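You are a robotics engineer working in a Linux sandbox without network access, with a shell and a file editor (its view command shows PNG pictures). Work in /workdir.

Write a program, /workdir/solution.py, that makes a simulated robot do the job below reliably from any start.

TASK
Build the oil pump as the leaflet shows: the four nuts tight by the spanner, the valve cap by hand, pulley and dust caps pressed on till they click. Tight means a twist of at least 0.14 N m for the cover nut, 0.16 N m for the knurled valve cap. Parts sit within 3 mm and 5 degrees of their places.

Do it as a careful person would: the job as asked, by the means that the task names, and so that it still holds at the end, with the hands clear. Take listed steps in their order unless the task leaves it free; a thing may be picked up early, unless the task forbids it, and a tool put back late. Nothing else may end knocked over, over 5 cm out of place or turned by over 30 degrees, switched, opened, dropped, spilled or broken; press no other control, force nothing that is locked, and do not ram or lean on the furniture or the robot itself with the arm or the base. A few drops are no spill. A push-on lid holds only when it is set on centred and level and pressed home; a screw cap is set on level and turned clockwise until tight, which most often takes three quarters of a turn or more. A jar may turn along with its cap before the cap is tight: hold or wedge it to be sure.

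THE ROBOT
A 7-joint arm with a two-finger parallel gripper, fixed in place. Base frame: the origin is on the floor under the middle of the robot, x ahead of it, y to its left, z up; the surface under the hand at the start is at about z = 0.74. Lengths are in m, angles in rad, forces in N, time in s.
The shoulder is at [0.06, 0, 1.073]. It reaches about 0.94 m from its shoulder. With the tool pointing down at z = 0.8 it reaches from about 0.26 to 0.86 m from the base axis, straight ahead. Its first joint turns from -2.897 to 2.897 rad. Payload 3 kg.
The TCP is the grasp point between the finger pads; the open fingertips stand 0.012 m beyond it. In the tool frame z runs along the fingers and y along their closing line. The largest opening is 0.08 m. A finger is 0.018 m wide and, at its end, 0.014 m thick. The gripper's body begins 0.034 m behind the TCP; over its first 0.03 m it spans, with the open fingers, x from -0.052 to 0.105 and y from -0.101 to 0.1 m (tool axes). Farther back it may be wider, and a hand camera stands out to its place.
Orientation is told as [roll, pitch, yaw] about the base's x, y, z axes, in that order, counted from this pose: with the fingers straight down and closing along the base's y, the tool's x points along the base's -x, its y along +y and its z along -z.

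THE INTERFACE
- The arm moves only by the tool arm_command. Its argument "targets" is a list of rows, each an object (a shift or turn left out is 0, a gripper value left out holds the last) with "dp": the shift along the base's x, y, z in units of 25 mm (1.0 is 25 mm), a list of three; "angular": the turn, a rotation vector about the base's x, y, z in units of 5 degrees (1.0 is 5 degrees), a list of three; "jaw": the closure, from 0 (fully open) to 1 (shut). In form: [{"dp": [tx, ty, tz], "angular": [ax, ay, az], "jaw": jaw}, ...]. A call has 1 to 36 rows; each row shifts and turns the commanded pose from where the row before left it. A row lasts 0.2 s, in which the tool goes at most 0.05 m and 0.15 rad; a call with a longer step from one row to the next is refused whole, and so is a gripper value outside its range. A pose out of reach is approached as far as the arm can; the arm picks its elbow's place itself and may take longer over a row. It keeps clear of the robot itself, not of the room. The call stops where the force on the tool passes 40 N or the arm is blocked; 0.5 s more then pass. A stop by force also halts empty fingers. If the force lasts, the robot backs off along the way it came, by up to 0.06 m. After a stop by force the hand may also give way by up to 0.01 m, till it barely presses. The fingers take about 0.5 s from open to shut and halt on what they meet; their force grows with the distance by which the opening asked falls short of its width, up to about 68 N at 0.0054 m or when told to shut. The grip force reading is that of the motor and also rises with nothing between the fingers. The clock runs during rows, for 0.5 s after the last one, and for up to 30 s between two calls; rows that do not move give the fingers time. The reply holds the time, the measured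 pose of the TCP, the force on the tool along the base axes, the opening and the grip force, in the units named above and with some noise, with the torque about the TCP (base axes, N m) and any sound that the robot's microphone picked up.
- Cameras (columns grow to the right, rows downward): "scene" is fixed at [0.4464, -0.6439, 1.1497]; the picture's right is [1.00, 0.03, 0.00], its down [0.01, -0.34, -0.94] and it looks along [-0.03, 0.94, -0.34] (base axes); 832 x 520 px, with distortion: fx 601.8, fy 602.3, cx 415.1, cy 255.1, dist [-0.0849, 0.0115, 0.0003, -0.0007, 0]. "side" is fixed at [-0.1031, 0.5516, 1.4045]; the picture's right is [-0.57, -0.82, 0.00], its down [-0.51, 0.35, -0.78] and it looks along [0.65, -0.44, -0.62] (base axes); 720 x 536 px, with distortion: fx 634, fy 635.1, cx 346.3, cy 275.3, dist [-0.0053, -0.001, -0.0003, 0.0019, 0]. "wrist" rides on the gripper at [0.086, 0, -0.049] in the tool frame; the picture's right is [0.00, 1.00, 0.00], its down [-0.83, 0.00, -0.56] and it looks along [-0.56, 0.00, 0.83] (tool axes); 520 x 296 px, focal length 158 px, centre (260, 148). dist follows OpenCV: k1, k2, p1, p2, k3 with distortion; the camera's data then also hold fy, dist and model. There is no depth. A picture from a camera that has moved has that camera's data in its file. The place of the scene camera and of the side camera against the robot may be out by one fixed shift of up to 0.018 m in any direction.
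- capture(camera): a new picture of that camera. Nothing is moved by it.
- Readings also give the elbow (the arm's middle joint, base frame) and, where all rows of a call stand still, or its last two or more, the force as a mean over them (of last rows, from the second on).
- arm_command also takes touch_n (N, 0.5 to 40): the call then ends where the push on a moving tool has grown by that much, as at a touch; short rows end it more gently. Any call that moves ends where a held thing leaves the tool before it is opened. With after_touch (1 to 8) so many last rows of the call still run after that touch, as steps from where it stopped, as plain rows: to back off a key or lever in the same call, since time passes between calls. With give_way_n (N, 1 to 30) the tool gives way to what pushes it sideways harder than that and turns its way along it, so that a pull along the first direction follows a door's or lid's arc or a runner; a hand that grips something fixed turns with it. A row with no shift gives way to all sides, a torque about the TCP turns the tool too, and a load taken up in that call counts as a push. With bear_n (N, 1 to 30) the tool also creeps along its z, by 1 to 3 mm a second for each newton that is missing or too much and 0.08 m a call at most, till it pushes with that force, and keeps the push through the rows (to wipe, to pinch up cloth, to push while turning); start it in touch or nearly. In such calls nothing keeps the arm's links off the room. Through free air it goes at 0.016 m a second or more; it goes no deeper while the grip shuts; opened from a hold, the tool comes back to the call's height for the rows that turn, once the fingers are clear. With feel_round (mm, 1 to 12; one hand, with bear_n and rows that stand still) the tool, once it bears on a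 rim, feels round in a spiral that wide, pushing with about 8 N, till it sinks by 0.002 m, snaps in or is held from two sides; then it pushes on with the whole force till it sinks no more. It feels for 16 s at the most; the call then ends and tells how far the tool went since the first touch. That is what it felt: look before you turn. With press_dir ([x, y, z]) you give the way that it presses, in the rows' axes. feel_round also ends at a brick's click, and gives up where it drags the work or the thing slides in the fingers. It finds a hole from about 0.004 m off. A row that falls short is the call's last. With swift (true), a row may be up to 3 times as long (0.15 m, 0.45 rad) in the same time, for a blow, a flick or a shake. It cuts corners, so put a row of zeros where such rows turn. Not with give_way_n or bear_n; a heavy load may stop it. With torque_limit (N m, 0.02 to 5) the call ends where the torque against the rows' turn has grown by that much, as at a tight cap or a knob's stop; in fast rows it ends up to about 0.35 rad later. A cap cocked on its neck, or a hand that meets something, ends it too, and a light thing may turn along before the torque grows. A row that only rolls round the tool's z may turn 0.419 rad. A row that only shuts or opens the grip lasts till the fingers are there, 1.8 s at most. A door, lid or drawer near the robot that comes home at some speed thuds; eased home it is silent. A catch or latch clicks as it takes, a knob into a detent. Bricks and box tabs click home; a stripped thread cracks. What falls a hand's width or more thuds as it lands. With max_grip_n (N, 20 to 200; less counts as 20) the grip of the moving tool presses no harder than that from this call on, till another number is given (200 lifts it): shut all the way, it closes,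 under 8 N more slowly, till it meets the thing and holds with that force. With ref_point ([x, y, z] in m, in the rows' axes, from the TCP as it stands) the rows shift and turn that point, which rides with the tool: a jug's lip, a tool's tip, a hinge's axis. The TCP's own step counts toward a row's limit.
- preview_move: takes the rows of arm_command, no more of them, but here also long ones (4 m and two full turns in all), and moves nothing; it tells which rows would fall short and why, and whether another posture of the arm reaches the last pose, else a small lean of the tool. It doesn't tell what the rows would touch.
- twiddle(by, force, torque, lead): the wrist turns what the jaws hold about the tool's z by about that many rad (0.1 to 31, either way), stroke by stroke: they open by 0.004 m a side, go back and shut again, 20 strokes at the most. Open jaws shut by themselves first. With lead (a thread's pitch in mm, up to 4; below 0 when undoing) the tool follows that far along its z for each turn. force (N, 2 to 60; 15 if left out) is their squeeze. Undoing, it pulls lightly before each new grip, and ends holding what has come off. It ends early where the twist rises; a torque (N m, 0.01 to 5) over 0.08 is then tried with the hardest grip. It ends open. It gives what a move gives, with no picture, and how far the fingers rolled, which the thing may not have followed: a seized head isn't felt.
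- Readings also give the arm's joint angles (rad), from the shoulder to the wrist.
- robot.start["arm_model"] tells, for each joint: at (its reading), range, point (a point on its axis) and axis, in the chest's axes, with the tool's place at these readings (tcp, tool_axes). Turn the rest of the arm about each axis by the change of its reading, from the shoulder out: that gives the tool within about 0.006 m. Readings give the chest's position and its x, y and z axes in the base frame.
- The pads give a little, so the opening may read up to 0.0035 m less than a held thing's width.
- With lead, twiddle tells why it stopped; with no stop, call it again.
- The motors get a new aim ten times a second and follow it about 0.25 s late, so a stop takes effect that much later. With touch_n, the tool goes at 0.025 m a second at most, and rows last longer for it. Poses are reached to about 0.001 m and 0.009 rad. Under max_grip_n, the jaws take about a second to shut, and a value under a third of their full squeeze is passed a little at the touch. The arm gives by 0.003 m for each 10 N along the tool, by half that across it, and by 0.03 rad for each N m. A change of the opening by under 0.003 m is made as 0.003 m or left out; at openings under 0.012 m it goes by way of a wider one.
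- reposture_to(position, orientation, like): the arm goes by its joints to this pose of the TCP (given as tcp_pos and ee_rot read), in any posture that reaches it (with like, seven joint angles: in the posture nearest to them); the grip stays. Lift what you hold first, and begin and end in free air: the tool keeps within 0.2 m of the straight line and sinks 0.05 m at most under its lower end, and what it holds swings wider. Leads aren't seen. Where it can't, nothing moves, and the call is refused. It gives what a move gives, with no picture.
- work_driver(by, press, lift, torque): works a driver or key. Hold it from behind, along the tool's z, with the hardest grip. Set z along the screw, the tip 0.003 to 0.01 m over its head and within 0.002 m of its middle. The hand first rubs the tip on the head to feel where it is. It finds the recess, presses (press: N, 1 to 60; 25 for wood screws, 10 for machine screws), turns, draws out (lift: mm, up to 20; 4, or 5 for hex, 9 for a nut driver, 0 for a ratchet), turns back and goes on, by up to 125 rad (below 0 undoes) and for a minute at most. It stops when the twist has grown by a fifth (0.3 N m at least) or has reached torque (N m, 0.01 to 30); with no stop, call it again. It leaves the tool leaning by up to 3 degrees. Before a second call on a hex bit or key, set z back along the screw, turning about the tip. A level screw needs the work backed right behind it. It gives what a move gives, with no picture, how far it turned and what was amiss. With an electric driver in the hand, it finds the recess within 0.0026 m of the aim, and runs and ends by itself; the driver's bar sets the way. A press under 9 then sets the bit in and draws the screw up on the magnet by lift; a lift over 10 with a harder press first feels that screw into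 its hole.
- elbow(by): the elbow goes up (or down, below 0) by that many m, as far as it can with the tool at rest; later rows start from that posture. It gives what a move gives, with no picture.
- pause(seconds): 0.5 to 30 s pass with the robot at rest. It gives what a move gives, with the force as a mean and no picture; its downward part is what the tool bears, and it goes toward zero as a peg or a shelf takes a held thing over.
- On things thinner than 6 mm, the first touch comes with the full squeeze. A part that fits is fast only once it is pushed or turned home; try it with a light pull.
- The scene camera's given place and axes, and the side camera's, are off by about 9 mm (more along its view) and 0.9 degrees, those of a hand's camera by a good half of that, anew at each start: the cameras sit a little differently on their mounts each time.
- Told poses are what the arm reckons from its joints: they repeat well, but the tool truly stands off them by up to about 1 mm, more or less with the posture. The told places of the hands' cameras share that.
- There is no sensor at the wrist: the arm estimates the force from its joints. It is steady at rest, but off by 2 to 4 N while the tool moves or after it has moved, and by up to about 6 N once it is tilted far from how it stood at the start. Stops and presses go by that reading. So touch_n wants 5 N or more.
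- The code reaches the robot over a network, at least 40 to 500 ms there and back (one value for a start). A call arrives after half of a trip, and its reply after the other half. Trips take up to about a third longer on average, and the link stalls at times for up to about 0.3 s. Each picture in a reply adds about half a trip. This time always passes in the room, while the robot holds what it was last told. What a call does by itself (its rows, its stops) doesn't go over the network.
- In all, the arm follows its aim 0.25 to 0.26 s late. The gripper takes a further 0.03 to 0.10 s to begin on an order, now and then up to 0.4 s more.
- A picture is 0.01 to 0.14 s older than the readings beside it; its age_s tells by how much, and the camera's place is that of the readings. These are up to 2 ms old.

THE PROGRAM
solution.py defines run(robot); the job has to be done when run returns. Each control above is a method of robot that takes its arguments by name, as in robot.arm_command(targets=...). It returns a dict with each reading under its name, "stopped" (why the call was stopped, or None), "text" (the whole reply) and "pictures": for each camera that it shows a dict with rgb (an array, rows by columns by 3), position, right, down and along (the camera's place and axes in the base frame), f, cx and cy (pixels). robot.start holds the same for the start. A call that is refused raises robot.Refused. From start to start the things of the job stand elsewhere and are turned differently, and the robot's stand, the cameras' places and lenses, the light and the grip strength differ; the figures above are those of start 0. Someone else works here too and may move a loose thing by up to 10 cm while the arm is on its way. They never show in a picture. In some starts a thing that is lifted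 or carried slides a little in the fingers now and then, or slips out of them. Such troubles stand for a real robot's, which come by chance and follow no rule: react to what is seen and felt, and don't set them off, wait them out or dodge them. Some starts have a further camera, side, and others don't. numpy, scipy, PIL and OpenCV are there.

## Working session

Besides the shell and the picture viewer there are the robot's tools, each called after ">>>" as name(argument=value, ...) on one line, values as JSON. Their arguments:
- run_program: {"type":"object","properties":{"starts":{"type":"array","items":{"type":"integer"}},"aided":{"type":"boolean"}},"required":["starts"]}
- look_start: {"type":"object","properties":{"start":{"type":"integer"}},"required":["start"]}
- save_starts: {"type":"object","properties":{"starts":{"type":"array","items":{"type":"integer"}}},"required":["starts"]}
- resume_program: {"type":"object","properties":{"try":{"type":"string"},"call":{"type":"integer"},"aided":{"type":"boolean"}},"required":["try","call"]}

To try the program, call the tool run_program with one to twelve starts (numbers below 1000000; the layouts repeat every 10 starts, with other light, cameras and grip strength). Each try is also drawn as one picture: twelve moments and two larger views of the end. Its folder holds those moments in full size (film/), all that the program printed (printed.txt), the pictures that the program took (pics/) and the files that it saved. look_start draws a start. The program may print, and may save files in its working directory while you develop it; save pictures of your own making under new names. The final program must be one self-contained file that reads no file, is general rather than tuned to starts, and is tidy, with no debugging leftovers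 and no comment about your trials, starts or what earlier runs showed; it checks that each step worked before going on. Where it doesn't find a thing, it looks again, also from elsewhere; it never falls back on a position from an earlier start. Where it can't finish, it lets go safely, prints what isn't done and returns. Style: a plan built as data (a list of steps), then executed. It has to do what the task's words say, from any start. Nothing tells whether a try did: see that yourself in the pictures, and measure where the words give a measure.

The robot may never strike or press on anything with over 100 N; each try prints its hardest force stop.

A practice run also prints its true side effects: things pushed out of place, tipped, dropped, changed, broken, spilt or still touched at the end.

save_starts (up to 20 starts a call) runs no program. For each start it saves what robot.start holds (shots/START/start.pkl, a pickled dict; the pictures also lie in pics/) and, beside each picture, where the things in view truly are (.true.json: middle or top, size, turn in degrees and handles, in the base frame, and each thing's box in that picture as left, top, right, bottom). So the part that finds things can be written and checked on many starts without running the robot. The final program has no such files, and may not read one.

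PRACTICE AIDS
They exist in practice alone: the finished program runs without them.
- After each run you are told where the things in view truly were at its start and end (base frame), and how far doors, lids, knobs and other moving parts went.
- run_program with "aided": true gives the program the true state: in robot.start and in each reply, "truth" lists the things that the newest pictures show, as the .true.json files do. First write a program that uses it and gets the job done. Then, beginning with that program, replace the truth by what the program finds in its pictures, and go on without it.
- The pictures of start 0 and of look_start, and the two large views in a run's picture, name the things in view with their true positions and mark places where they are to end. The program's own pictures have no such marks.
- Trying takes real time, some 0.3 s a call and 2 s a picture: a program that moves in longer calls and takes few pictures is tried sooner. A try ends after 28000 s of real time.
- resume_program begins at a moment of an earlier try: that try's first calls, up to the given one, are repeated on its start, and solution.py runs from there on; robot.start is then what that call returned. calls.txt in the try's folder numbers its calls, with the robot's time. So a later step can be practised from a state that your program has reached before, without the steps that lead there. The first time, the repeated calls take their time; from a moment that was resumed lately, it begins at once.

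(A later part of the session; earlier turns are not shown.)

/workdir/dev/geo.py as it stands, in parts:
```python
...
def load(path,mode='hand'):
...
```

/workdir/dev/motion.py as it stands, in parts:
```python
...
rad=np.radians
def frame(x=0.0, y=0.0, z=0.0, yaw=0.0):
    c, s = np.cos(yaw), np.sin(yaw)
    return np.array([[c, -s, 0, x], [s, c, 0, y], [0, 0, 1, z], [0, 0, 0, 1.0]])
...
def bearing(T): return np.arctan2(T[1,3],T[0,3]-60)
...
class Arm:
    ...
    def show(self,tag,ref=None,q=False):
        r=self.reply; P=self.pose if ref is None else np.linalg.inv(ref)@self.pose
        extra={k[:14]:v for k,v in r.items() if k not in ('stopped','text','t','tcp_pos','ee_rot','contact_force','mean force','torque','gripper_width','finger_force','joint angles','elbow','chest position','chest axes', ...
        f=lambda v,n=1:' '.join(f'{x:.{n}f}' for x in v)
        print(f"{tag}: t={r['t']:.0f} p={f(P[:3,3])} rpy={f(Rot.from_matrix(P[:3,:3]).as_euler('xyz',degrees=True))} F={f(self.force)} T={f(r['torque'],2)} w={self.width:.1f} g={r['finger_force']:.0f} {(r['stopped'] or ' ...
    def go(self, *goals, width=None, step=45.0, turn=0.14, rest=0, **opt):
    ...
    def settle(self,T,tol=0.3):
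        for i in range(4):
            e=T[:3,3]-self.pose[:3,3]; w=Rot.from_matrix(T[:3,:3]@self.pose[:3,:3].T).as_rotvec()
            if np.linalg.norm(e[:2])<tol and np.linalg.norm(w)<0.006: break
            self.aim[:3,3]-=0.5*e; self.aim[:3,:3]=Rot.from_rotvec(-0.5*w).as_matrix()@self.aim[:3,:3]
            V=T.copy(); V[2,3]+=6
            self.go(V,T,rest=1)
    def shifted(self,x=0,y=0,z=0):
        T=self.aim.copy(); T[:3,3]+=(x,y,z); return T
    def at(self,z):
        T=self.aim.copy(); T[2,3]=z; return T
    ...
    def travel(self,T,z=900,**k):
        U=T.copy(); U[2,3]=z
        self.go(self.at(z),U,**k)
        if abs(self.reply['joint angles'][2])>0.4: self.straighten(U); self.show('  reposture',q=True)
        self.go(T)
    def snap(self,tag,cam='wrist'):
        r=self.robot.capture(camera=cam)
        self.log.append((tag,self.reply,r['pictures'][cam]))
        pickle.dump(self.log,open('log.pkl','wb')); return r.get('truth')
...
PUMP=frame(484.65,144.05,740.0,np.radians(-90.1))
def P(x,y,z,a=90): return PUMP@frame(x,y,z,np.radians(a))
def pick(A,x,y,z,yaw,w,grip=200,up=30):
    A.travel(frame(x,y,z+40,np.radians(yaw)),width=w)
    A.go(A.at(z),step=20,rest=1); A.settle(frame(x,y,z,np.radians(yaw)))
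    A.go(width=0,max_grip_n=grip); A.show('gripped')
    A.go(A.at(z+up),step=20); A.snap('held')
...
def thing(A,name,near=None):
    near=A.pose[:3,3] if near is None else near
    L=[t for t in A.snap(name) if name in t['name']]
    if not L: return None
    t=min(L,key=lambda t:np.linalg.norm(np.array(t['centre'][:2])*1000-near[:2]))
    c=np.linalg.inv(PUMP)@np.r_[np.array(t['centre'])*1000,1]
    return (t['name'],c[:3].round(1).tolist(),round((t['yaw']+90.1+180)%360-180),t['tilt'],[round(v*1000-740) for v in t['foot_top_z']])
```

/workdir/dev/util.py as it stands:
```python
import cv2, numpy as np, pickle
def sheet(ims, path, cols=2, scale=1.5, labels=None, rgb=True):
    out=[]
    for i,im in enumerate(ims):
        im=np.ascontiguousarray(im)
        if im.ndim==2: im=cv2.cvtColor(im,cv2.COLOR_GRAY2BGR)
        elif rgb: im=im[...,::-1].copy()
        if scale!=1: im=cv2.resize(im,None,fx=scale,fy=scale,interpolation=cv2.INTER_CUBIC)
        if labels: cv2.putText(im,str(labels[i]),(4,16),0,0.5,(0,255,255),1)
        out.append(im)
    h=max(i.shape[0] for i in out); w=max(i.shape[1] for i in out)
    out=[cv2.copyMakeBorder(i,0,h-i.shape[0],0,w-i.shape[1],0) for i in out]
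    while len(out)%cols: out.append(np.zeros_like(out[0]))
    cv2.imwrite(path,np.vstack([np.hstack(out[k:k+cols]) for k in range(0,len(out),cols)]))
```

>>> resume_program(try="026_start0", call=400, aided=true)

```text
start 0: the program ran to its end; ended at 656 s after 34 calls; force stops 0; side effects: none; picture: runs/027_start0/film.png
truly, at the start (base frame, m): bronze bush middle [0.61, 0.187, 0.749], turned 179.0 degrees; dowel pin middle [0.356, -0.103, 0.765], turned -85.0 degrees; bronze bush middle [0.646, 0.154, 0.749], turned -109.0 degrees; dowel pin middle [0.361, -0.155, 0.765], turned -85.0 degrees; shaft seal middle [0.582, -0.002, 0.745], turned -87.0 degrees; gear chamber middle [0.353, 0.446, 0.764], turned -96.0 degrees; copper gasket middle [0.452, 0.436, 0.767], turned -96.0 degrees; pump cover middle [0.557, 0.426, 0.764], turned -96.0 degrees; long-shaft gear middle [0.404, 0.104, 0.779], turned -151.0 degrees; short-shaft gear middle [0.325, 0.126, 0.763], turned 132.0 degrees; valve piston middle [0.359, 0.238, 0.748], turned -173.0 degrees; valve spring middle [0.51, -0.141, 0.765], turned -85.0 degrees; cover nut middle [0.406, -0.099, 0.759], turned -85.0 degrees; cover nut middle [0.411, -0.15, 0.759], turned -85.0 degrees; cover nut middle [0.462, 0.058, 0.755], turned 43.0 degrees; cover nut middle [0.46, -0.146, 0.759], turned -85.0 degrees
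truly, at the end (base frame, m): shaft seal middle [0.582, -0.002, 0.745], turned -87.0 degrees; gear chamber middle [0.485, 0.145, 0.79], turned -91.0 degrees; copper gasket middle [0.485, 0.145, 0.801], turned -91.0 degrees; pump cover middle [0.486, 0.145, 0.812], turned -90.0 degrees; long-shaft gear middle [0.485, 0.16, 0.806], turned -150.0 degrees; valve piston middle [0.485, 0.062, 0.768], turned -123.0 degrees; valve spring middle [0.485, 0.062, 0.787], turned -1.0 degrees; cover nut middle [0.406, -0.098, 0.759], turned -85.0 degrees; cover nut middle [0.504, 0.102, 0.819], turned -18.0 degrees; cover nut middle [0.462, 0.058, 0.755], turned 43.0 degrees; cover nut middle [0.461, -0.145, 0.759], turned -85.0 degrees; knurled valve cap middle [0.485, 0.062, 0.798], turned -133.0 degrees; drive pulley middle [0.491, 0.322, 0.762], turned -96.0 degrees; dust cap middle [0.646, 0.01, 0.747], turned 29.0 degrees; dust cap middle [0.613, -0.132, 0.761], turned -85.0 degrees; parts board middle [0.487, -0.163, 0.753], turned -85.0 degrees
turn0: t=619 p=81.8 0.1 65.0 rpy=0.1 -0.1 150.2 F=-1.9 -3.5 7.5 T=0.05 -0.13 0.10 w=26.0 g=68   
     ('knurled valve cap', [82.0, 0.5, 59.0], 60, 0, [50, 67])
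turn1: t=626 p=81.3 0.5 62.4 rpy=0.2 0.1 150.9 F=-0.4 -1.1 1.9 T=0.07 -0.14 0.15 w=26.0 g=68 stopped in row 10: the torque grew by the amount asked  
     ('knurled valve cap', [82.0, 0.5, 59.0], 1, 0, [50, 67])
regrip: t=630 p=81.8 0.1 64.5 rpy=0.1 0.1 -149.6 F=0.2 0.8 0.7 T=0.03 -0.25 -0.08 w=26.0 g=68   
206: t=632 p=81.8 0.1 64.4 rpy=0.2 0.1 -153.8 F=-0.4 0.1 -0.1 T=-0.07 -0.17 0.04 w=26.0 g=68   
     -4
202: t=634 p=81.8 0.1 64.4 rpy=0.2 0.1 -157.7 F=-0.6 0.7 -0.3 T=-0.03 -0.14 -0.05 w=26.0 g=67   
     -8
198: t=636 p=81.8 0.1 64.4 rpy=0.2 0.1 -161.9 F=-0.7 0.3 0.3 T=-0.02 -0.15 0.00 w=26.0 g=68   
     -12
194: t=638 p=81.8 0.1 64.4 rpy=0.2 0.1 -165.6 F=-2.1 -0.6 0.2 T=0.11 -0.21 -0.07 w=26.0 g=68   
     -15
190: t=641 p=81.8 0.1 64.4 rpy=0.2 0.1 -169.9 F=-1.7 1.0 0.1 T=0.06 -0.19 -0.07 w=26.0 g=68   
     -20
186: t=643 p=81.8 0.1 64.4 rpy=0.1 0.1 -173.9 F=-1.4 -0.8 0.2 T=0.21 -0.18 -0.07 w=26.0 g=68   
     -24
182: t=645 p=81.8 0.1 64.3 rpy=0.1 0.1 -177.5 F=-1.1 0.4 0.0 T=0.08 -0.10 -0.04 w=26.0 g=68   
     -27
178: t=647 p=81.8 0.2 64.3 rpy=0.1 0.1 178.4 F=-1.5 0.9 -0.4 T=0.03 -0.11 -0.03 w=26.0 g=68   
     -31
174: t=649 p=81.8 0.2 64.3 rpy=0.1 0.1 174.1 F=-0.5 -0.7 0.5 T=0.15 -0.14 -0.02 w=26.0 g=68   
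     -36
170: t=651 p=81.8 0.2 64.3 rpy=0.2 0.1 170.1 F=-1.4 0.3 0.1 T=0.11 -0.19 0.13 w=26.0 g=68   
     -40
166: t=653 p=81.8 0.2 64.3 rpy=0.1 0.1 166.4 F=2.6 -0.1 0.9 T=0.12 -0.08 0.14 w=26.0 g=68   
     -43
```

```bash
cd /workdir && grep -A1 '^turn' runs/027_start0/printed.txt | cut -c1-170 | head -40;  tail -1 runs/027_start0/calls.txt
```

```text
turn0: t=619 p=81.8 0.1 65.0 rpy=0.1 -0.1 150.2 F=-1.9 -3.5 7.5 T=0.05 -0.13 0.10 w=26.0 g=68   
     ('knurled valve cap', [82.0, 0.5, 59.0], 60, 0, [50, 67])
turn1: t=626 p=81.3 0.5 62.4 rpy=0.2 0.1 150.9 F=-0.4 -1.1 1.9 T=0.07 -0.14 0.15 w=26.0 g=68 stopped in row 10: the torque grew by the amount asked  
     ('knurled valve cap', [82.0, 0.5, 59.0], 1, 0, [50, 67])
434 655.9 s arm_command
```

```bash
cd /workdir && cat > dev/exp.py <<'EOF'
def run(robot):
    A=Arm(robot)
    V=P(81.8,0,0)[:3,3]
    z=64.3
    A.travel(P(81.8,0,z+10,210)); A.settle(P(81.8,0,z+10,210)); A.go(P(81.8,0,z,210)); A.go(width=0)
    for s in range(30):
        A.go(P(81.8,0,z-0.25,150),turn=0.12,torque_limit=0.6,rest=2); stop=A.reply['stopped']
        t=thing(A,'valve cap',V); A.show(f'turn{s} {t[2]} {t[4]}',PUMP)
        if stop: break
        z=t[4][0]+14.5
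        A.go(width=33,rest=2); A.go(P(81.8,0,z,210),turn=0.4); A.go(width=0)
    A.go(width=33,rest=2); A.go(P(81.8,0,z,210),turn=0.4); A.go(width=0); A.show('regrip',PUMP)
    for d in range(206,175,-4):
        A.go(P(81.8,0,z,d),turn=0.03,rest=3); A.show(f'{d} %d'%thing(A,'valve cap',V)[2],PUMP)
    A.go(width=36,rest=2); A.go(A.at(900))
EOF
cat dev/motion.py dev/exp.py > solution.py
```

```text
(no output)
```

>>> resume_program(try="027_start0", call=434, aided=true)

```text
start 0: the program ran to its end; ended at 788 s after 105 calls; force stops 0; side effects: none; picture: runs/028_start0/film.png
truly, at the start (base frame, m): bronze bush middle [0.61, 0.187, 0.749], turned 179.0 degrees; dowel pin middle [0.356, -0.103, 0.765], turned -85.0 degrees; bronze bush middle [0.646, 0.154, 0.749], turned -109.0 degrees; dowel pin middle [0.361, -0.155, 0.765], turned -85.0 degrees; shaft seal middle [0.582, -0.002, 0.745], turned -87.0 degrees; gear chamber middle [0.353, 0.446, 0.764], turned -96.0 degrees; copper gasket middle [0.452, 0.436, 0.767], turned -96.0 degrees; pump cover middle [0.557, 0.426, 0.764], turned -96.0 degrees; long-shaft gear middle [0.404, 0.104, 0.779], turned -151.0 degrees; short-shaft gear middle [0.325, 0.126, 0.763], turned 132.0 degrees; valve piston middle [0.359, 0.238, 0.748], turned -173.0 degrees; valve spring middle [0.51, -0.141, 0.765], turned -85.0 degrees; cover nut middle [0.406, -0.099, 0.759], turned -85.0 degrees; cover nut middle [0.411, -0.15, 0.759], turned -85.0 degrees; cover nut middle [0.462, 0.058, 0.755], turned 43.0 degrees; cover nut middle [0.46, -0.146, 0.759], turned -85.0 degrees
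truly, at the end (base frame, m): shaft seal middle [0.582, -0.002, 0.745], turned -87.0 degrees; gear chamber middle [0.485, 0.145, 0.79], turned -91.0 degrees; copper gasket middle [0.485, 0.145, 0.801], turned -91.0 degrees; pump cover middle [0.486, 0.145, 0.812], turned -90.0 degrees; long-shaft gear middle [0.485, 0.16, 0.806], turned -150.0 degrees; cover nut middle [0.406, -0.098, 0.759], turned -85.0 degrees; cover nut middle [0.504, 0.102, 0.819], turned -18.0 degrees; cover nut middle [0.462, 0.058, 0.755], turned 43.0 degrees; cover nut middle [0.461, -0.145, 0.759], turned -85.0 degrees; knurled valve cap middle [0.485, 0.062, 0.795], turned 45.0 degrees; drive pulley middle [0.491, 0.322, 0.762], turned -96.0 degrees; dust cap middle [0.646, 0.01, 0.747], turned 29.0 degrees; dust cap middle [0.613, -0.132, 0.761], turned -85.0 degrees; parts board middle [0.487, -0.163, 0.753], turned -85.0 degrees; leaflet middle [0.803, 0.088, 0.873], turned -82.0 degrees; spanner middle [0.493, -0.234, 0.768], turned 5.0 degrees
68   
turn2 135 [49, 66]: t=681 p=81.3 0.6 63.8 rpy=-0.2 -0.1 149.9 F=2.3 0.6 0.7 T=0.07 -0.30 0.06 w=25.3 g=68   
turn3 74 [49, 66]: t=687 p=81.7 0.3 64.7 rpy=-0.3 0.1 149.8 F=2.6 1.1 0.5 T=-0.11 -0.27 -0.12 w=25.3 g=68   
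turn4 14 [49, 66]: t=694 p=81.9 0.4 64.5 rpy=-0.2 0.0 149.7 F=2.3 0.5 0.2 T=-0.03 -0.32 0.01 w=25.3 g=68   
turn5 -46 [48, 65]: t=701 p=81.6 0.7 64.5 rpy=-0.1 -0.1 149.9 F=2.2 -0.2 0.7 T=0.09 -0.37 -0.07 w=25.3 g=68   
turn6 -107 [48, 65]: t=708 p=81.5 0.6 64.1 rpy=-0.2 -0.1 149.7 F=2.7 1.4 1.7 T=-0.16 -0.29 -0.04 w=25.3 g=68   
turn7 -167 [48, 65]: t=714 p=81.6 0.5 64.3 rpy=-0.1 0.0 149.7 F=2.6 1.0 0.3 T=-0.01 -0.04 0.07 w=25.3 g=68   
turn8 133 [48, 65]: t=721 p=81.9 0.7 65.1 rpy=-0.2 -0.3 149.7 F=3.3 0.2 -0.5 T=-0.04 -0.12 -0.05 w=25.3 g=68   
turn9 72 [47, 64]: t=727 p=81.6 0.5 64.8 rpy=-0.2 -0.2 149.5 F=3.6 1.3 0.3 T=-0.11 -0.08 0.22 w=25.3 g=68   
turn10 12 [47, 64]: t=734 p=81.5 0.5 64.3 rpy=0.0 0.0 149.4 F=2.7 0.3 0.3 T=-0.03 -0.23 0.00 w=25.3 g=68   
turn11 -48 [47, 64]: t=741 p=81.7 0.5 64.1 rpy=-0.3 0.0 149.7 F=3.9 0.8 0.9 T=-0.09 0.03 0.09 w=25.3 g=68   
turn12 -108 [47, 64]: t=748 p=81.7 0.5 64.8 rpy=-0.2 -0.2 149.5 F=2.7 0.2 -0.8 T=0.03 -0.25 -0.01 w=25.3 g=68   
turn13 -168 [46, 63]: t=754 p=81.3 0.5 65.1 rpy=-0.1 -0.1 149.5 F=4.0 0.3 0.9 T=-0.03 0.10 0.04 w=25.3 g=68   
turn14 135 [46, 63]: t=761 p=81.9 0.3 64.7 rpy=-0.2 -0.4 150.4 F=2.2 -0.2 0.6 T=-0.05 -0.29 0.20 w=25.3 g=68   
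turn15 139 [46, 63]: t=766 p=81.6 -0.0 65.9 rpy=-0.2 0.1 -152.9 F=0.5 -2.1 0.9 T=0.16 -0.22 -0.11 w=25.3 g=68 stopped in row 2: the torque grew by the amount asked  
regrip: t=769 p=81.5 -0.0 60.5 rpy=-0.1 0.2 -149.8 F=-1.4 0.3 0.7 T=-0.01 -0.19 0.10 w=25.5 g=68   
206 135: t=771 p=81.5 -0.0 60.5 rpy=-0.1 0.2 -153.3 F=-0.7 0.2 0.7 T=-0.07 -0.19 0.38 w=25.5 g=68   
202 135: t=773 p=81.0 -0.1 60.5 rpy=0.0 0.2 -156.3 F=-0.4 0.9 0.2 T=-0.18 -0.18 0.83 w=25.5 g=67   
198 135: t=775 p=81.2 0.1 60.5 rpy=0.0 0.3 -160.5 F=-0.2 0.1 1.4 T=-0.19 -0.23 0.63 w=25.8 g=68   
194 135: t=777 p=80.8 0.1 60.7 rpy=0.0 0.3 -164.9 F=-1.3 2.7 0.9 T=-0.21 -0.26 0.67 w=26.0 g=68   
190 135: t=779 p=81.5 0.1 60.7 rpy=0.0 0.3 -169.0 F=-1.5 0.7 0.6 T=-0.31 -0.30 0.52 w=25.8 g=68   
186 135: t=781 p=81.2 0.1 60.7 rpy=0.1 0.2 -173.1 F=-1.6 0.8 -0.1 T=-0.33 -0.30 0.43 w=25.5 g=68   
182 135: t=783 p=80.6 0.4 60.5 rpy=0.0 0.2 -177.1 F=-1.1 1.0 0.8 T=-0.31 -0.24 0.37 w=25.3 g=68   
178 135: t=785 p=80.9 0.5 60.6 rpy=0.0 0.2 179.1 F=0.5 1.2 -0.2 T=-0.29 -0.14 0.63 w=25.3 g=68
```

```bash
cd /workdir && tail -1 runs/028_start0/calls.txt
```

```text
539 788.0 s arm_command
```

```bash
cd /workdir
cat > dev/exp.py <<'EOF'
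def tilted(T,t):
    U=T.copy(); U[:3,:3]=T[:3,:3]@Rot.from_euler('y',-t,degrees=True).as_matrix(); return U
def press(A,name,V,fs=(5,10,15,20,25,30)):
    for f in fs:
        A.go(rest=8,bear_n=f,press_dir=[0,0,-1]); A.show(f'bear {f} {thing(A,name,V)}',PUMP)
def run(robot):
    A=Arm(robot)
    V=P(-15,0,0)[:3,3]
    pick(A,582,-1.8,740+17,0,36,grip=30)
    A.travel(P(-15,0,105+17+6,90)); A.settle(P(-15,0,105+17+4,90)); A.snap('above')
    A.go(A.at(740+96.5),step=2,touch_n=6); A.show('lower',PUMP); print(thing(A,'seal',V))
    A.go(width=30,rest=3); A.go(A.shifted(z=8)); print(thing(A,'seal',V))
    A.go(width=14.5,rest=3); A.go(A.at(740+92),step=1,touch_n=6); A.show('touch',PUMP)
    press(A,'seal',V,(8,16,25))
    A.go(A.shifted(z=30))
    pick(A,491,321.7,754+14.5,45,58,grip=200)
    A.travel(P(-15,0,105+14.5+6,90)); A.settle(P(-15,0,105+14.5+4,90)); A.snap('above')
    A.go(A.at(740+100),step=1,touch_n=6); A.show('lower',PUMP); print(thing(A,'pulley',V))
    press(A,'pulley',V)
    A.go(width=58,rest=3); A.go(A.shifted(z=30)); print(thing(A,'pulley',V))
    V=P(22,-50.2,0)[:3,3]
    T=tilted(frame(646,10,740+16,rad(10)),22)
    U=T.copy(); U[2,3]+=40
    A.travel(U,width=32); A.go(T,step=10); A.settle(T); A.go(width=0,max_grip_n=30); A.show('gripped'); A.go(U); A.snap('held')
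    T=tilted(P(22,-50.2,38+16+4,90),22)
    A.travel(T); A.settle(T); A.snap('above'); A.snap('side','side'); A.snap('scene','scene')
    A.go(A.at(740+36),step=1,touch_n=6); A.show('lower',PUMP); print(thing(A,'dust',V))
    press(A,'dust',V,(5,10,15,20))
    A.snap('side','side'); A.snap('scene','scene')
    A.go(width=30,rest=3); A.go(A.shifted(z=60)); print(thing(A,'dust',V))
EOF
cat dev/motion.py dev/exp.py > solution.py
```

```text
(no output)
```

>>> resume_program(try="028_start0", call=539, aided=true)

```text
start 0: the program ran to its end; ended at 900 s after 90 calls; force stops 1, the hardest at 40 N; side effects: none; picture: runs/029_start0/film.png
truly, at the start (base frame, m): bronze bush middle [0.61, 0.187, 0.749], turned 179.0 degrees; dowel pin middle [0.356, -0.103, 0.765], turned -85.0 degrees; bronze bush middle [0.646, 0.154, 0.749], turned -109.0 degrees; dowel pin middle [0.361, -0.155, 0.765], turned -85.0 degrees; shaft seal middle [0.582, -0.002, 0.745], turned -87.0 degrees; gear chamber middle [0.353, 0.446, 0.764], turned -96.0 degrees; copper gasket middle [0.452, 0.436, 0.767], turned -96.0 degrees; pump cover middle [0.557, 0.426, 0.764], turned -96.0 degrees; long-shaft gear middle [0.404, 0.104, 0.779], turned -151.0 degrees; short-shaft gear middle [0.325, 0.126, 0.763], turned 132.0 degrees; valve piston middle [0.359, 0.238, 0.748], turned -173.0 degrees; valve spring middle [0.51, -0.141, 0.765], turned -85.0 degrees; cover nut middle [0.406, -0.099, 0.759], turned -85.0 degrees; cover nut middle [0.411, -0.15, 0.759], turned -85.0 degrees; cover nut middle [0.462, 0.058, 0.755], turned 43.0 degrees; cover nut middle [0.46, -0.146, 0.759], turned -85.0 degrees
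truly, at the end (base frame, m): shaft seal middle [0.485, 0.159, 0.823], turned -86.0 degrees; gear chamber middle [0.485, 0.145, 0.79], turned -91.0 degrees; copper gasket middle [0.485, 0.145, 0.801], turned -91.0 degrees; pump cover middle [0.485, 0.145, 0.812], turned -89.0 degrees; cover nut middle [0.406, -0.098, 0.759], turned -85.0 degrees; cover nut middle [0.504, 0.102, 0.819], turned -18.0 degrees; cover nut middle [0.462, 0.058, 0.755], turned 43.0 degrees; cover nut middle [0.461, -0.145, 0.759], turned -85.0 degrees; knurled valve cap middle [0.485, 0.062, 0.795], turned 45.0 degrees; drive pulley middle [0.485, 0.16, 0.838], turned -141.0 degrees; dust cap middle [0.435, 0.122, 0.776], turned 17.0 degrees; dust cap middle [0.613, -0.132, 0.761], turned -85.0 degrees; parts board middle [0.453, 0.391, 0.753], turned -96.0 degrees; parts board middle [0.487, -0.163, 0.753], turned -85.0 degrees; leaflet middle [0.803, 0.088, 0.873], turned -82.0 degrees; spanner middle [0.493, -0.234, 0.768], turned 5.0 degrees
.1 F=-9.1 -2.2 24.3 T=0.03 -0.14 0.09 w=15.0 g=0   
gripped: t=834 p=491.9 322.6 766.2 rpy=0.0 -0.1 44.9 F=0.8 1.7 5.3 T=-0.20 -0.35 0.08 w=42.6 g=68   
lower: t=847 p=-15.4 0.3 115.6 rpy=0.3 -0.2 90.2 F=1.2 1.5 1.9 T=-0.10 -0.04 0.04 w=42.6 g=68 stopped in row 10: touch  
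('drive pulley', [-14.9, -0.7, 112.0], -51, 0, [103, 120])
bear 5 ('drive pulley', [-15.9, -0.7, 111.0], -51, 0, [103, 119]): t=849 p=-15.5 0.7 115.2 rpy=0.3 -0.3 90.2 F=1.9 1.1 4.3 T=-0.10 -0.06 0.06 w=42.6 g=68   
bear 10 ('drive pulley', [-15.9, -0.7, 99.0], -51, 0, [91, 107]): t=852 p=-15.5 0.6 103.4 rpy=0.2 -0.3 90.2 F=2.0 0.2 3.3 T=-0.10 0.15 0.00 w=42.6 g=68   
bear 15 ('drive pulley', [-16.0, 0.3, 99.0], -51, 0, [91, 107]): t=854 p=-15.4 1.0 103.3 rpy=0.3 -0.3 90.2 F=-0.8 0.0 13.8 T=-0.07 0.17 -0.01 w=42.6 g=68   
bear 20 ('drive pulley', [-16.0, 0.3, 98.0], -51, 0, [90, 106]): t=856 p=-15.7 1.1 102.2 rpy=0.1 -0.2 90.2 F=-2.9 0.2 19.0 T=-0.15 0.25 -0.07 w=42.6 g=68  {'heard': 'snap'} 
bear 25 ('drive pulley', [-16.0, 0.3, 98.0], -51, 0, [90, 106]): t=859 p=-15.7 1.1 102.2 rpy=0.1 -0.3 90.2 F=-4.6 0.2 24.0 T=-0.15 0.23 -0.08 w=42.6 g=68   
bear 30 ('drive pulley', [-16.0, 0.3, 98.0], -51, 0, [90, 106]): t=861 p=-15.7 1.2 102.1 rpy=0.2 -0.4 90.3 F=-6.3 -0.6 29.1 T=-0.11 0.22 -0.05 w=42.6 g=68   
('drive pulley', [-16.0, 0.3, 98.0], -51, 0, [90, 106])
!!! HARD STOP 875.5 [0.6471, 0.0104, 0.7547] stopped in row 3: the force on the tool passed its limit at 40 N (the readings are from after the stop); the commanded pose is now the measured one
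gripped: t=877 p=647.0 10.3 754.6 rpy=-0.1 -21.8 10.2 F=-1.3 0.8 0.6 T=0.01 -0.23 0.05 w=17.0 g=26   
lower: t=886 p=21.8 -49.6 52.0 rpy=-0.1 -22.0 89.9 F=-1.6 -0.4 0.5 T=0.18 -0.28 -0.07 w=17.0 g=27 stopped in row 8: touch  
('dust cap', [22.1, -50.6, 44.0], 108, 3, [37, 52])
bear 5 ('dust cap', [22.1, -50.6, 40.0], 108, 3, [32, 48]): t=888 p=22.1 -49.6 47.5 rpy=-0.1 -22.1 89.9 F=-0.4 0.6 1.4 T=0.07 -0.20 0.08 w=17.0 g=27   
bear 10 ('dust cap', [22.1, -49.6, 36.0], 108, 3, [28, 44]): t=891 p=22.1 -49.4 44.0 rpy=-0.1 -22.0 89.9 F=1.6 0.1 6.7 T=0.02 -0.23 0.04 w=17.0 g=26  {'heard': 'snap'} 
bear 15 ('dust cap', [22.1, -49.6, 36.0], 108, 3, [28, 44]): t=893 p=22.1 -49.4 43.9 rpy=-0.1 -22.1 89.9 F=1.9 -0.8 14.7 T=0.01 -0.25 0.03 w=17.0 g=27   
bear 20 ('dust cap', [22.1, -49.6, 36.0], 108, 3, [28, 44]): t=896 p=22.1 -49.4 43.7 rpy=-0.2 -22.1 90.0 F=1.9 -1.2 19.8 T=-0.01 -0.20 0.05 w=17.0 g=26   
('dust cap', [22.1, -49.6, 36.0], 107, 0, [29, 44])
```

```bash
cd /workdir && head -14 runs/029_start0/printed.txt | cut -c1-260; tail -1 runs/029_start0/calls.txt
```

```text
  reposture: t=793 p=582.3 -1.2 900.6 rpy=-0.2 -0.1 0.1 F=-0.9 -0.4 0.1 T=0.20 -0.25 -0.20 w=36.3 g=0   0.01 0.19 -0.01 2.32 -0.00 0.63 -0.00
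gripped: t=798 p=581.8 -1.7 757.1 rpy=-0.1 -0.1 0.0 F=0.1 -0.2 0.6 T=0.15 -0.08 0.06 w=20.9 g=26   
lower: t=808 p=-15.3 0.1 95.0 rpy=-0.1 -0.1 90.1 F=-0.1 0.9 2.1 T=0.04 -0.11 0.15 w=20.9 g=26   
('shaft seal', [-15.0, 0.3, 83.0], 4, 0, [78, 88])
('shaft seal', [-16.0, 0.3, 83.0], 4, 0, [78, 88])
touch: t=815 p=-14.9 0.1 99.8 rpy=-0.1 -0.1 90.1 F=-1.8 0.7 2.1 T=0.05 -0.24 0.08 w=15.0 g=0 stopped in row 6: touch  
bear 8 ('shaft seal', [-16.0, 0.3, 83.0], 4, 0, [78, 88]): t=817 p=-14.9 0.1 99.8 rpy=-0.1 -0.1 90.2 F=-3.4 -0.0 7.3 T=0.06 -0.24 0.09 w=15.0 g=0   
bear 16 ('shaft seal', [-16.0, 0.3, 83.0], 4, 0, [78, 88]): t=820 p=-14.9 0.2 99.7 rpy=-0.1 -0.2 90.1 F=-6.2 -1.1 15.8 T=0.05 -0.17 0.09 w=15.0 g=0   
bear 25 ('shaft seal', [-16.0, 0.3, 83.0], 4, 0, [78, 88]): t=822 p=-14.9 0.2 99.7 rpy=0.0 -0.2 90.1 F=-9.1 -2.2 24.3 T=0.03 -0.14 0.09 w=15.0 g=0   
gripped: t=834 p=491.9 322.6 766.2 rpy=0.0 -0.1 44.9 F=0.8 1.7 5.3 T=-0.20 -0.35 0.08 w=42.6 g=68   
lower: t=847 p=-15.4 0.3 115.6 rpy=0.3 -0.2 90.2 F=1.2 1.5 1.9 T=-0.10 -0.04 0.04 w=42.6 g=68 stopped in row 10: touch  
('drive pulley', [-14.9, -0.7, 112.0], -51, 0, [103, 120])
bear 5 ('drive pulley', [-15.9, -0.7, 111.0], -51, 0, [103, 119]): t=849 p=-15.5 0.7 115.2 rpy=0.3 -0.3 90.2 F=1.9 1.1 4.3 T=-0.10 -0.06 0.06 w=42.6 g=68   
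bear 10 ('drive pulley', [-15.9, -0.7, 99.0], -51, 0, [91, 107]): t=852 p=-15.5 0.6 103.4 rpy=0.2 -0.3 90.2 F=2.0 0.2 3.3 T=-0.10 0.15 0.00 w=42.6 g=68   
629 900.0 s capture
```

```bash
cd /workdir
python3 - <<'EOF'
import sys; sys.path.insert(0,'dev')
from util import *
ims=[]
for n in range(10):
    s=pickle.load(open(f'shots/{n}/start.pkl','rb'))
    ims.append(cv2.resize(s['pictures']['side']['rgb'],(400,298),interpolation=cv2.INTER_AREA))
    ims.append(cv2.resize(s['pictures']['scene']['rgb'],(400,250),interpolation=cv2.INTER_AREA))
sheet(ims,'v/a.png',cols=4,scale=1,labels=[n//2 for n in range(20)])
EOF
```

```text
(no output)
```

View /workdir/v/a.png

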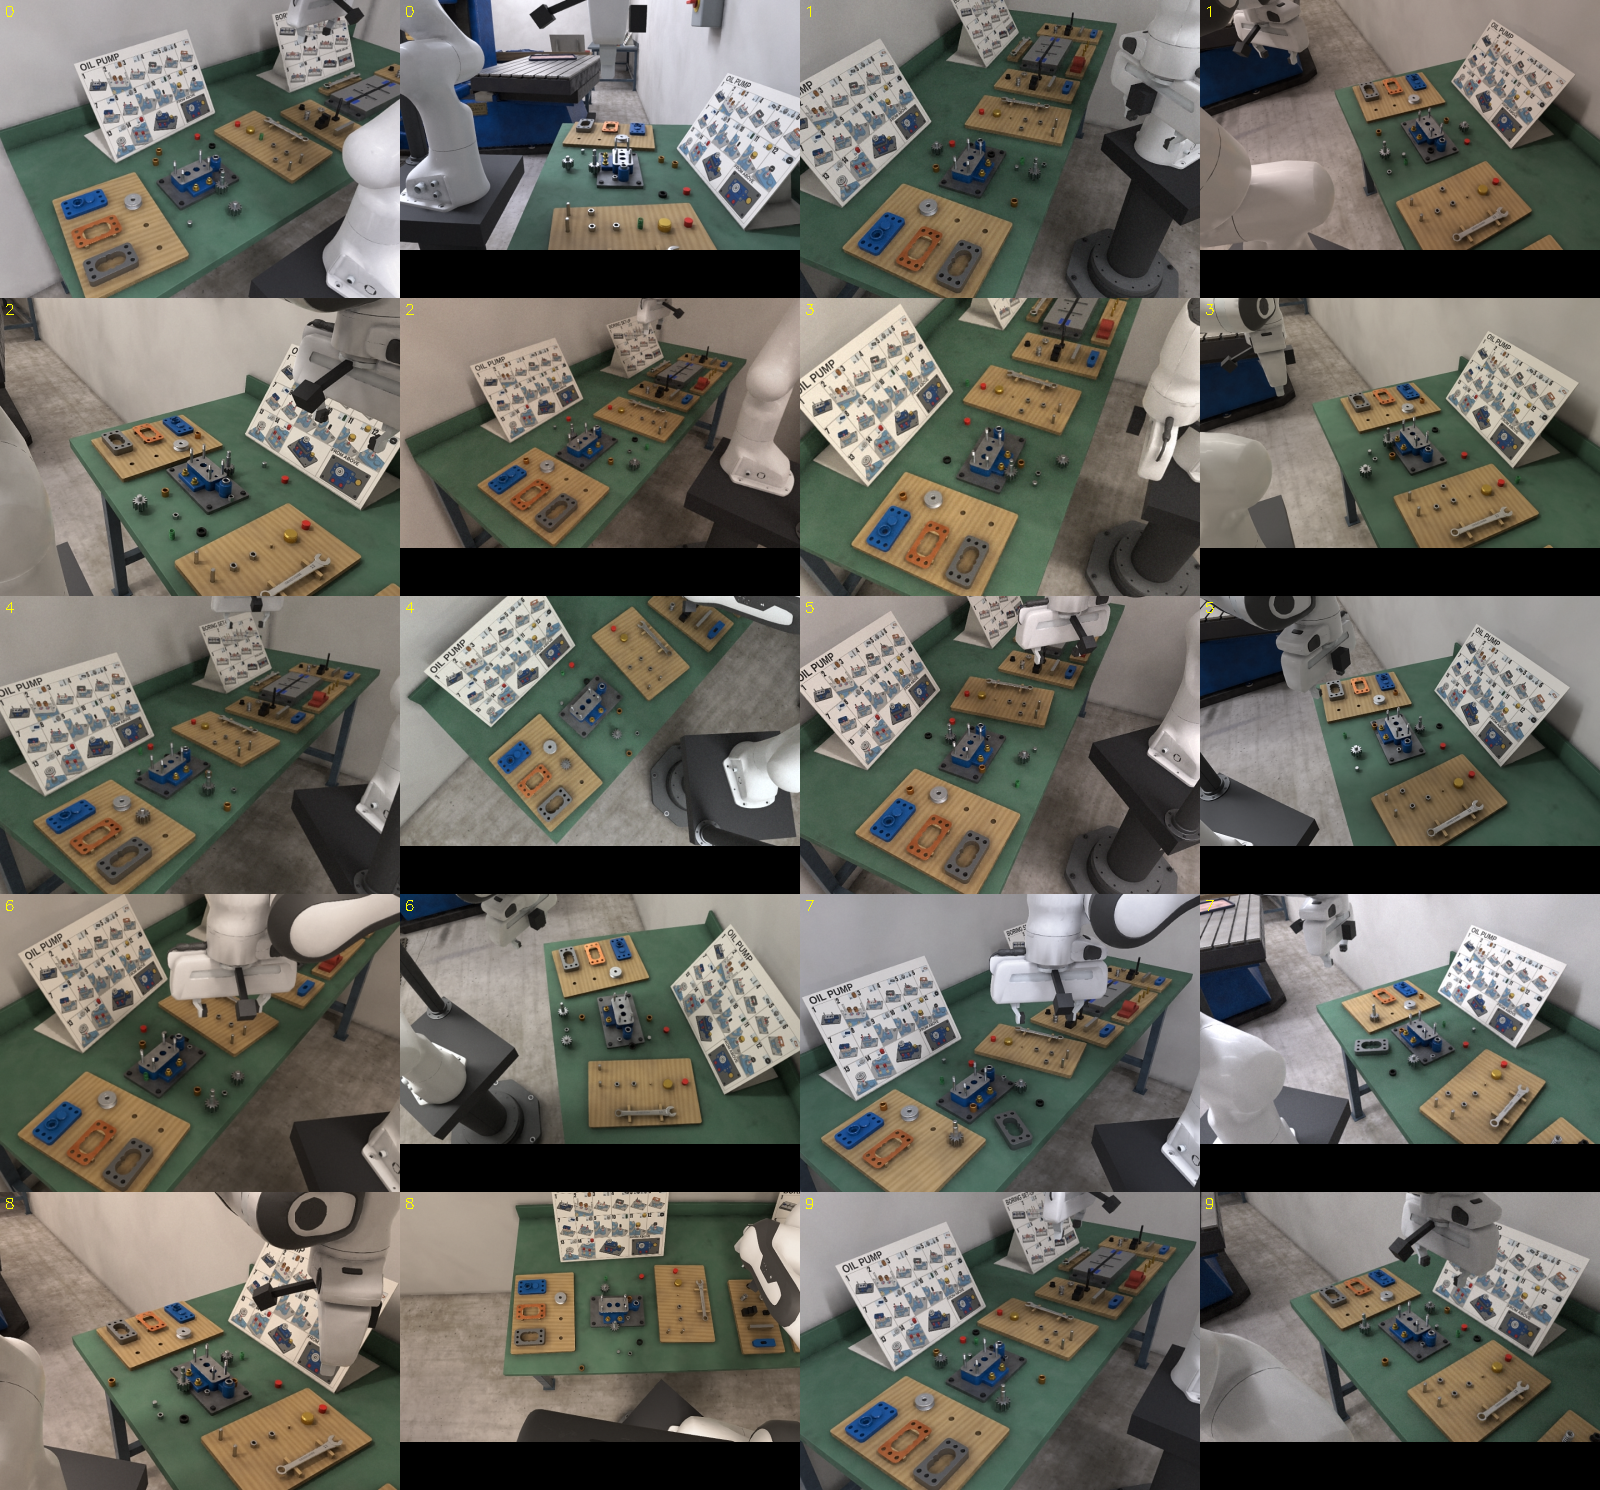

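```bash
cd /workdir && cat > dev/exp.py <<'EOF'
def run(robot):
    A=Arm(robot)
    A.log.append(('start',{k:v for k,v in robot.start.items() if k!='pictures'},robot.start['pictures']['wrist']))
    b0=np.degrees(bearing(A.pose))
    bs=[-30,10,50,90]
    if b0>30: bs=bs[::-1]
    for b in bs:
        a=rad(b); T=frame(60+390*np.cos(a),390*np.sin(a),1060,a)
        A.go(T,rest=1); A.snap('over')
EOF
cat dev/motion.py dev/exp.py > solution.py
```

```text
(no output)
```

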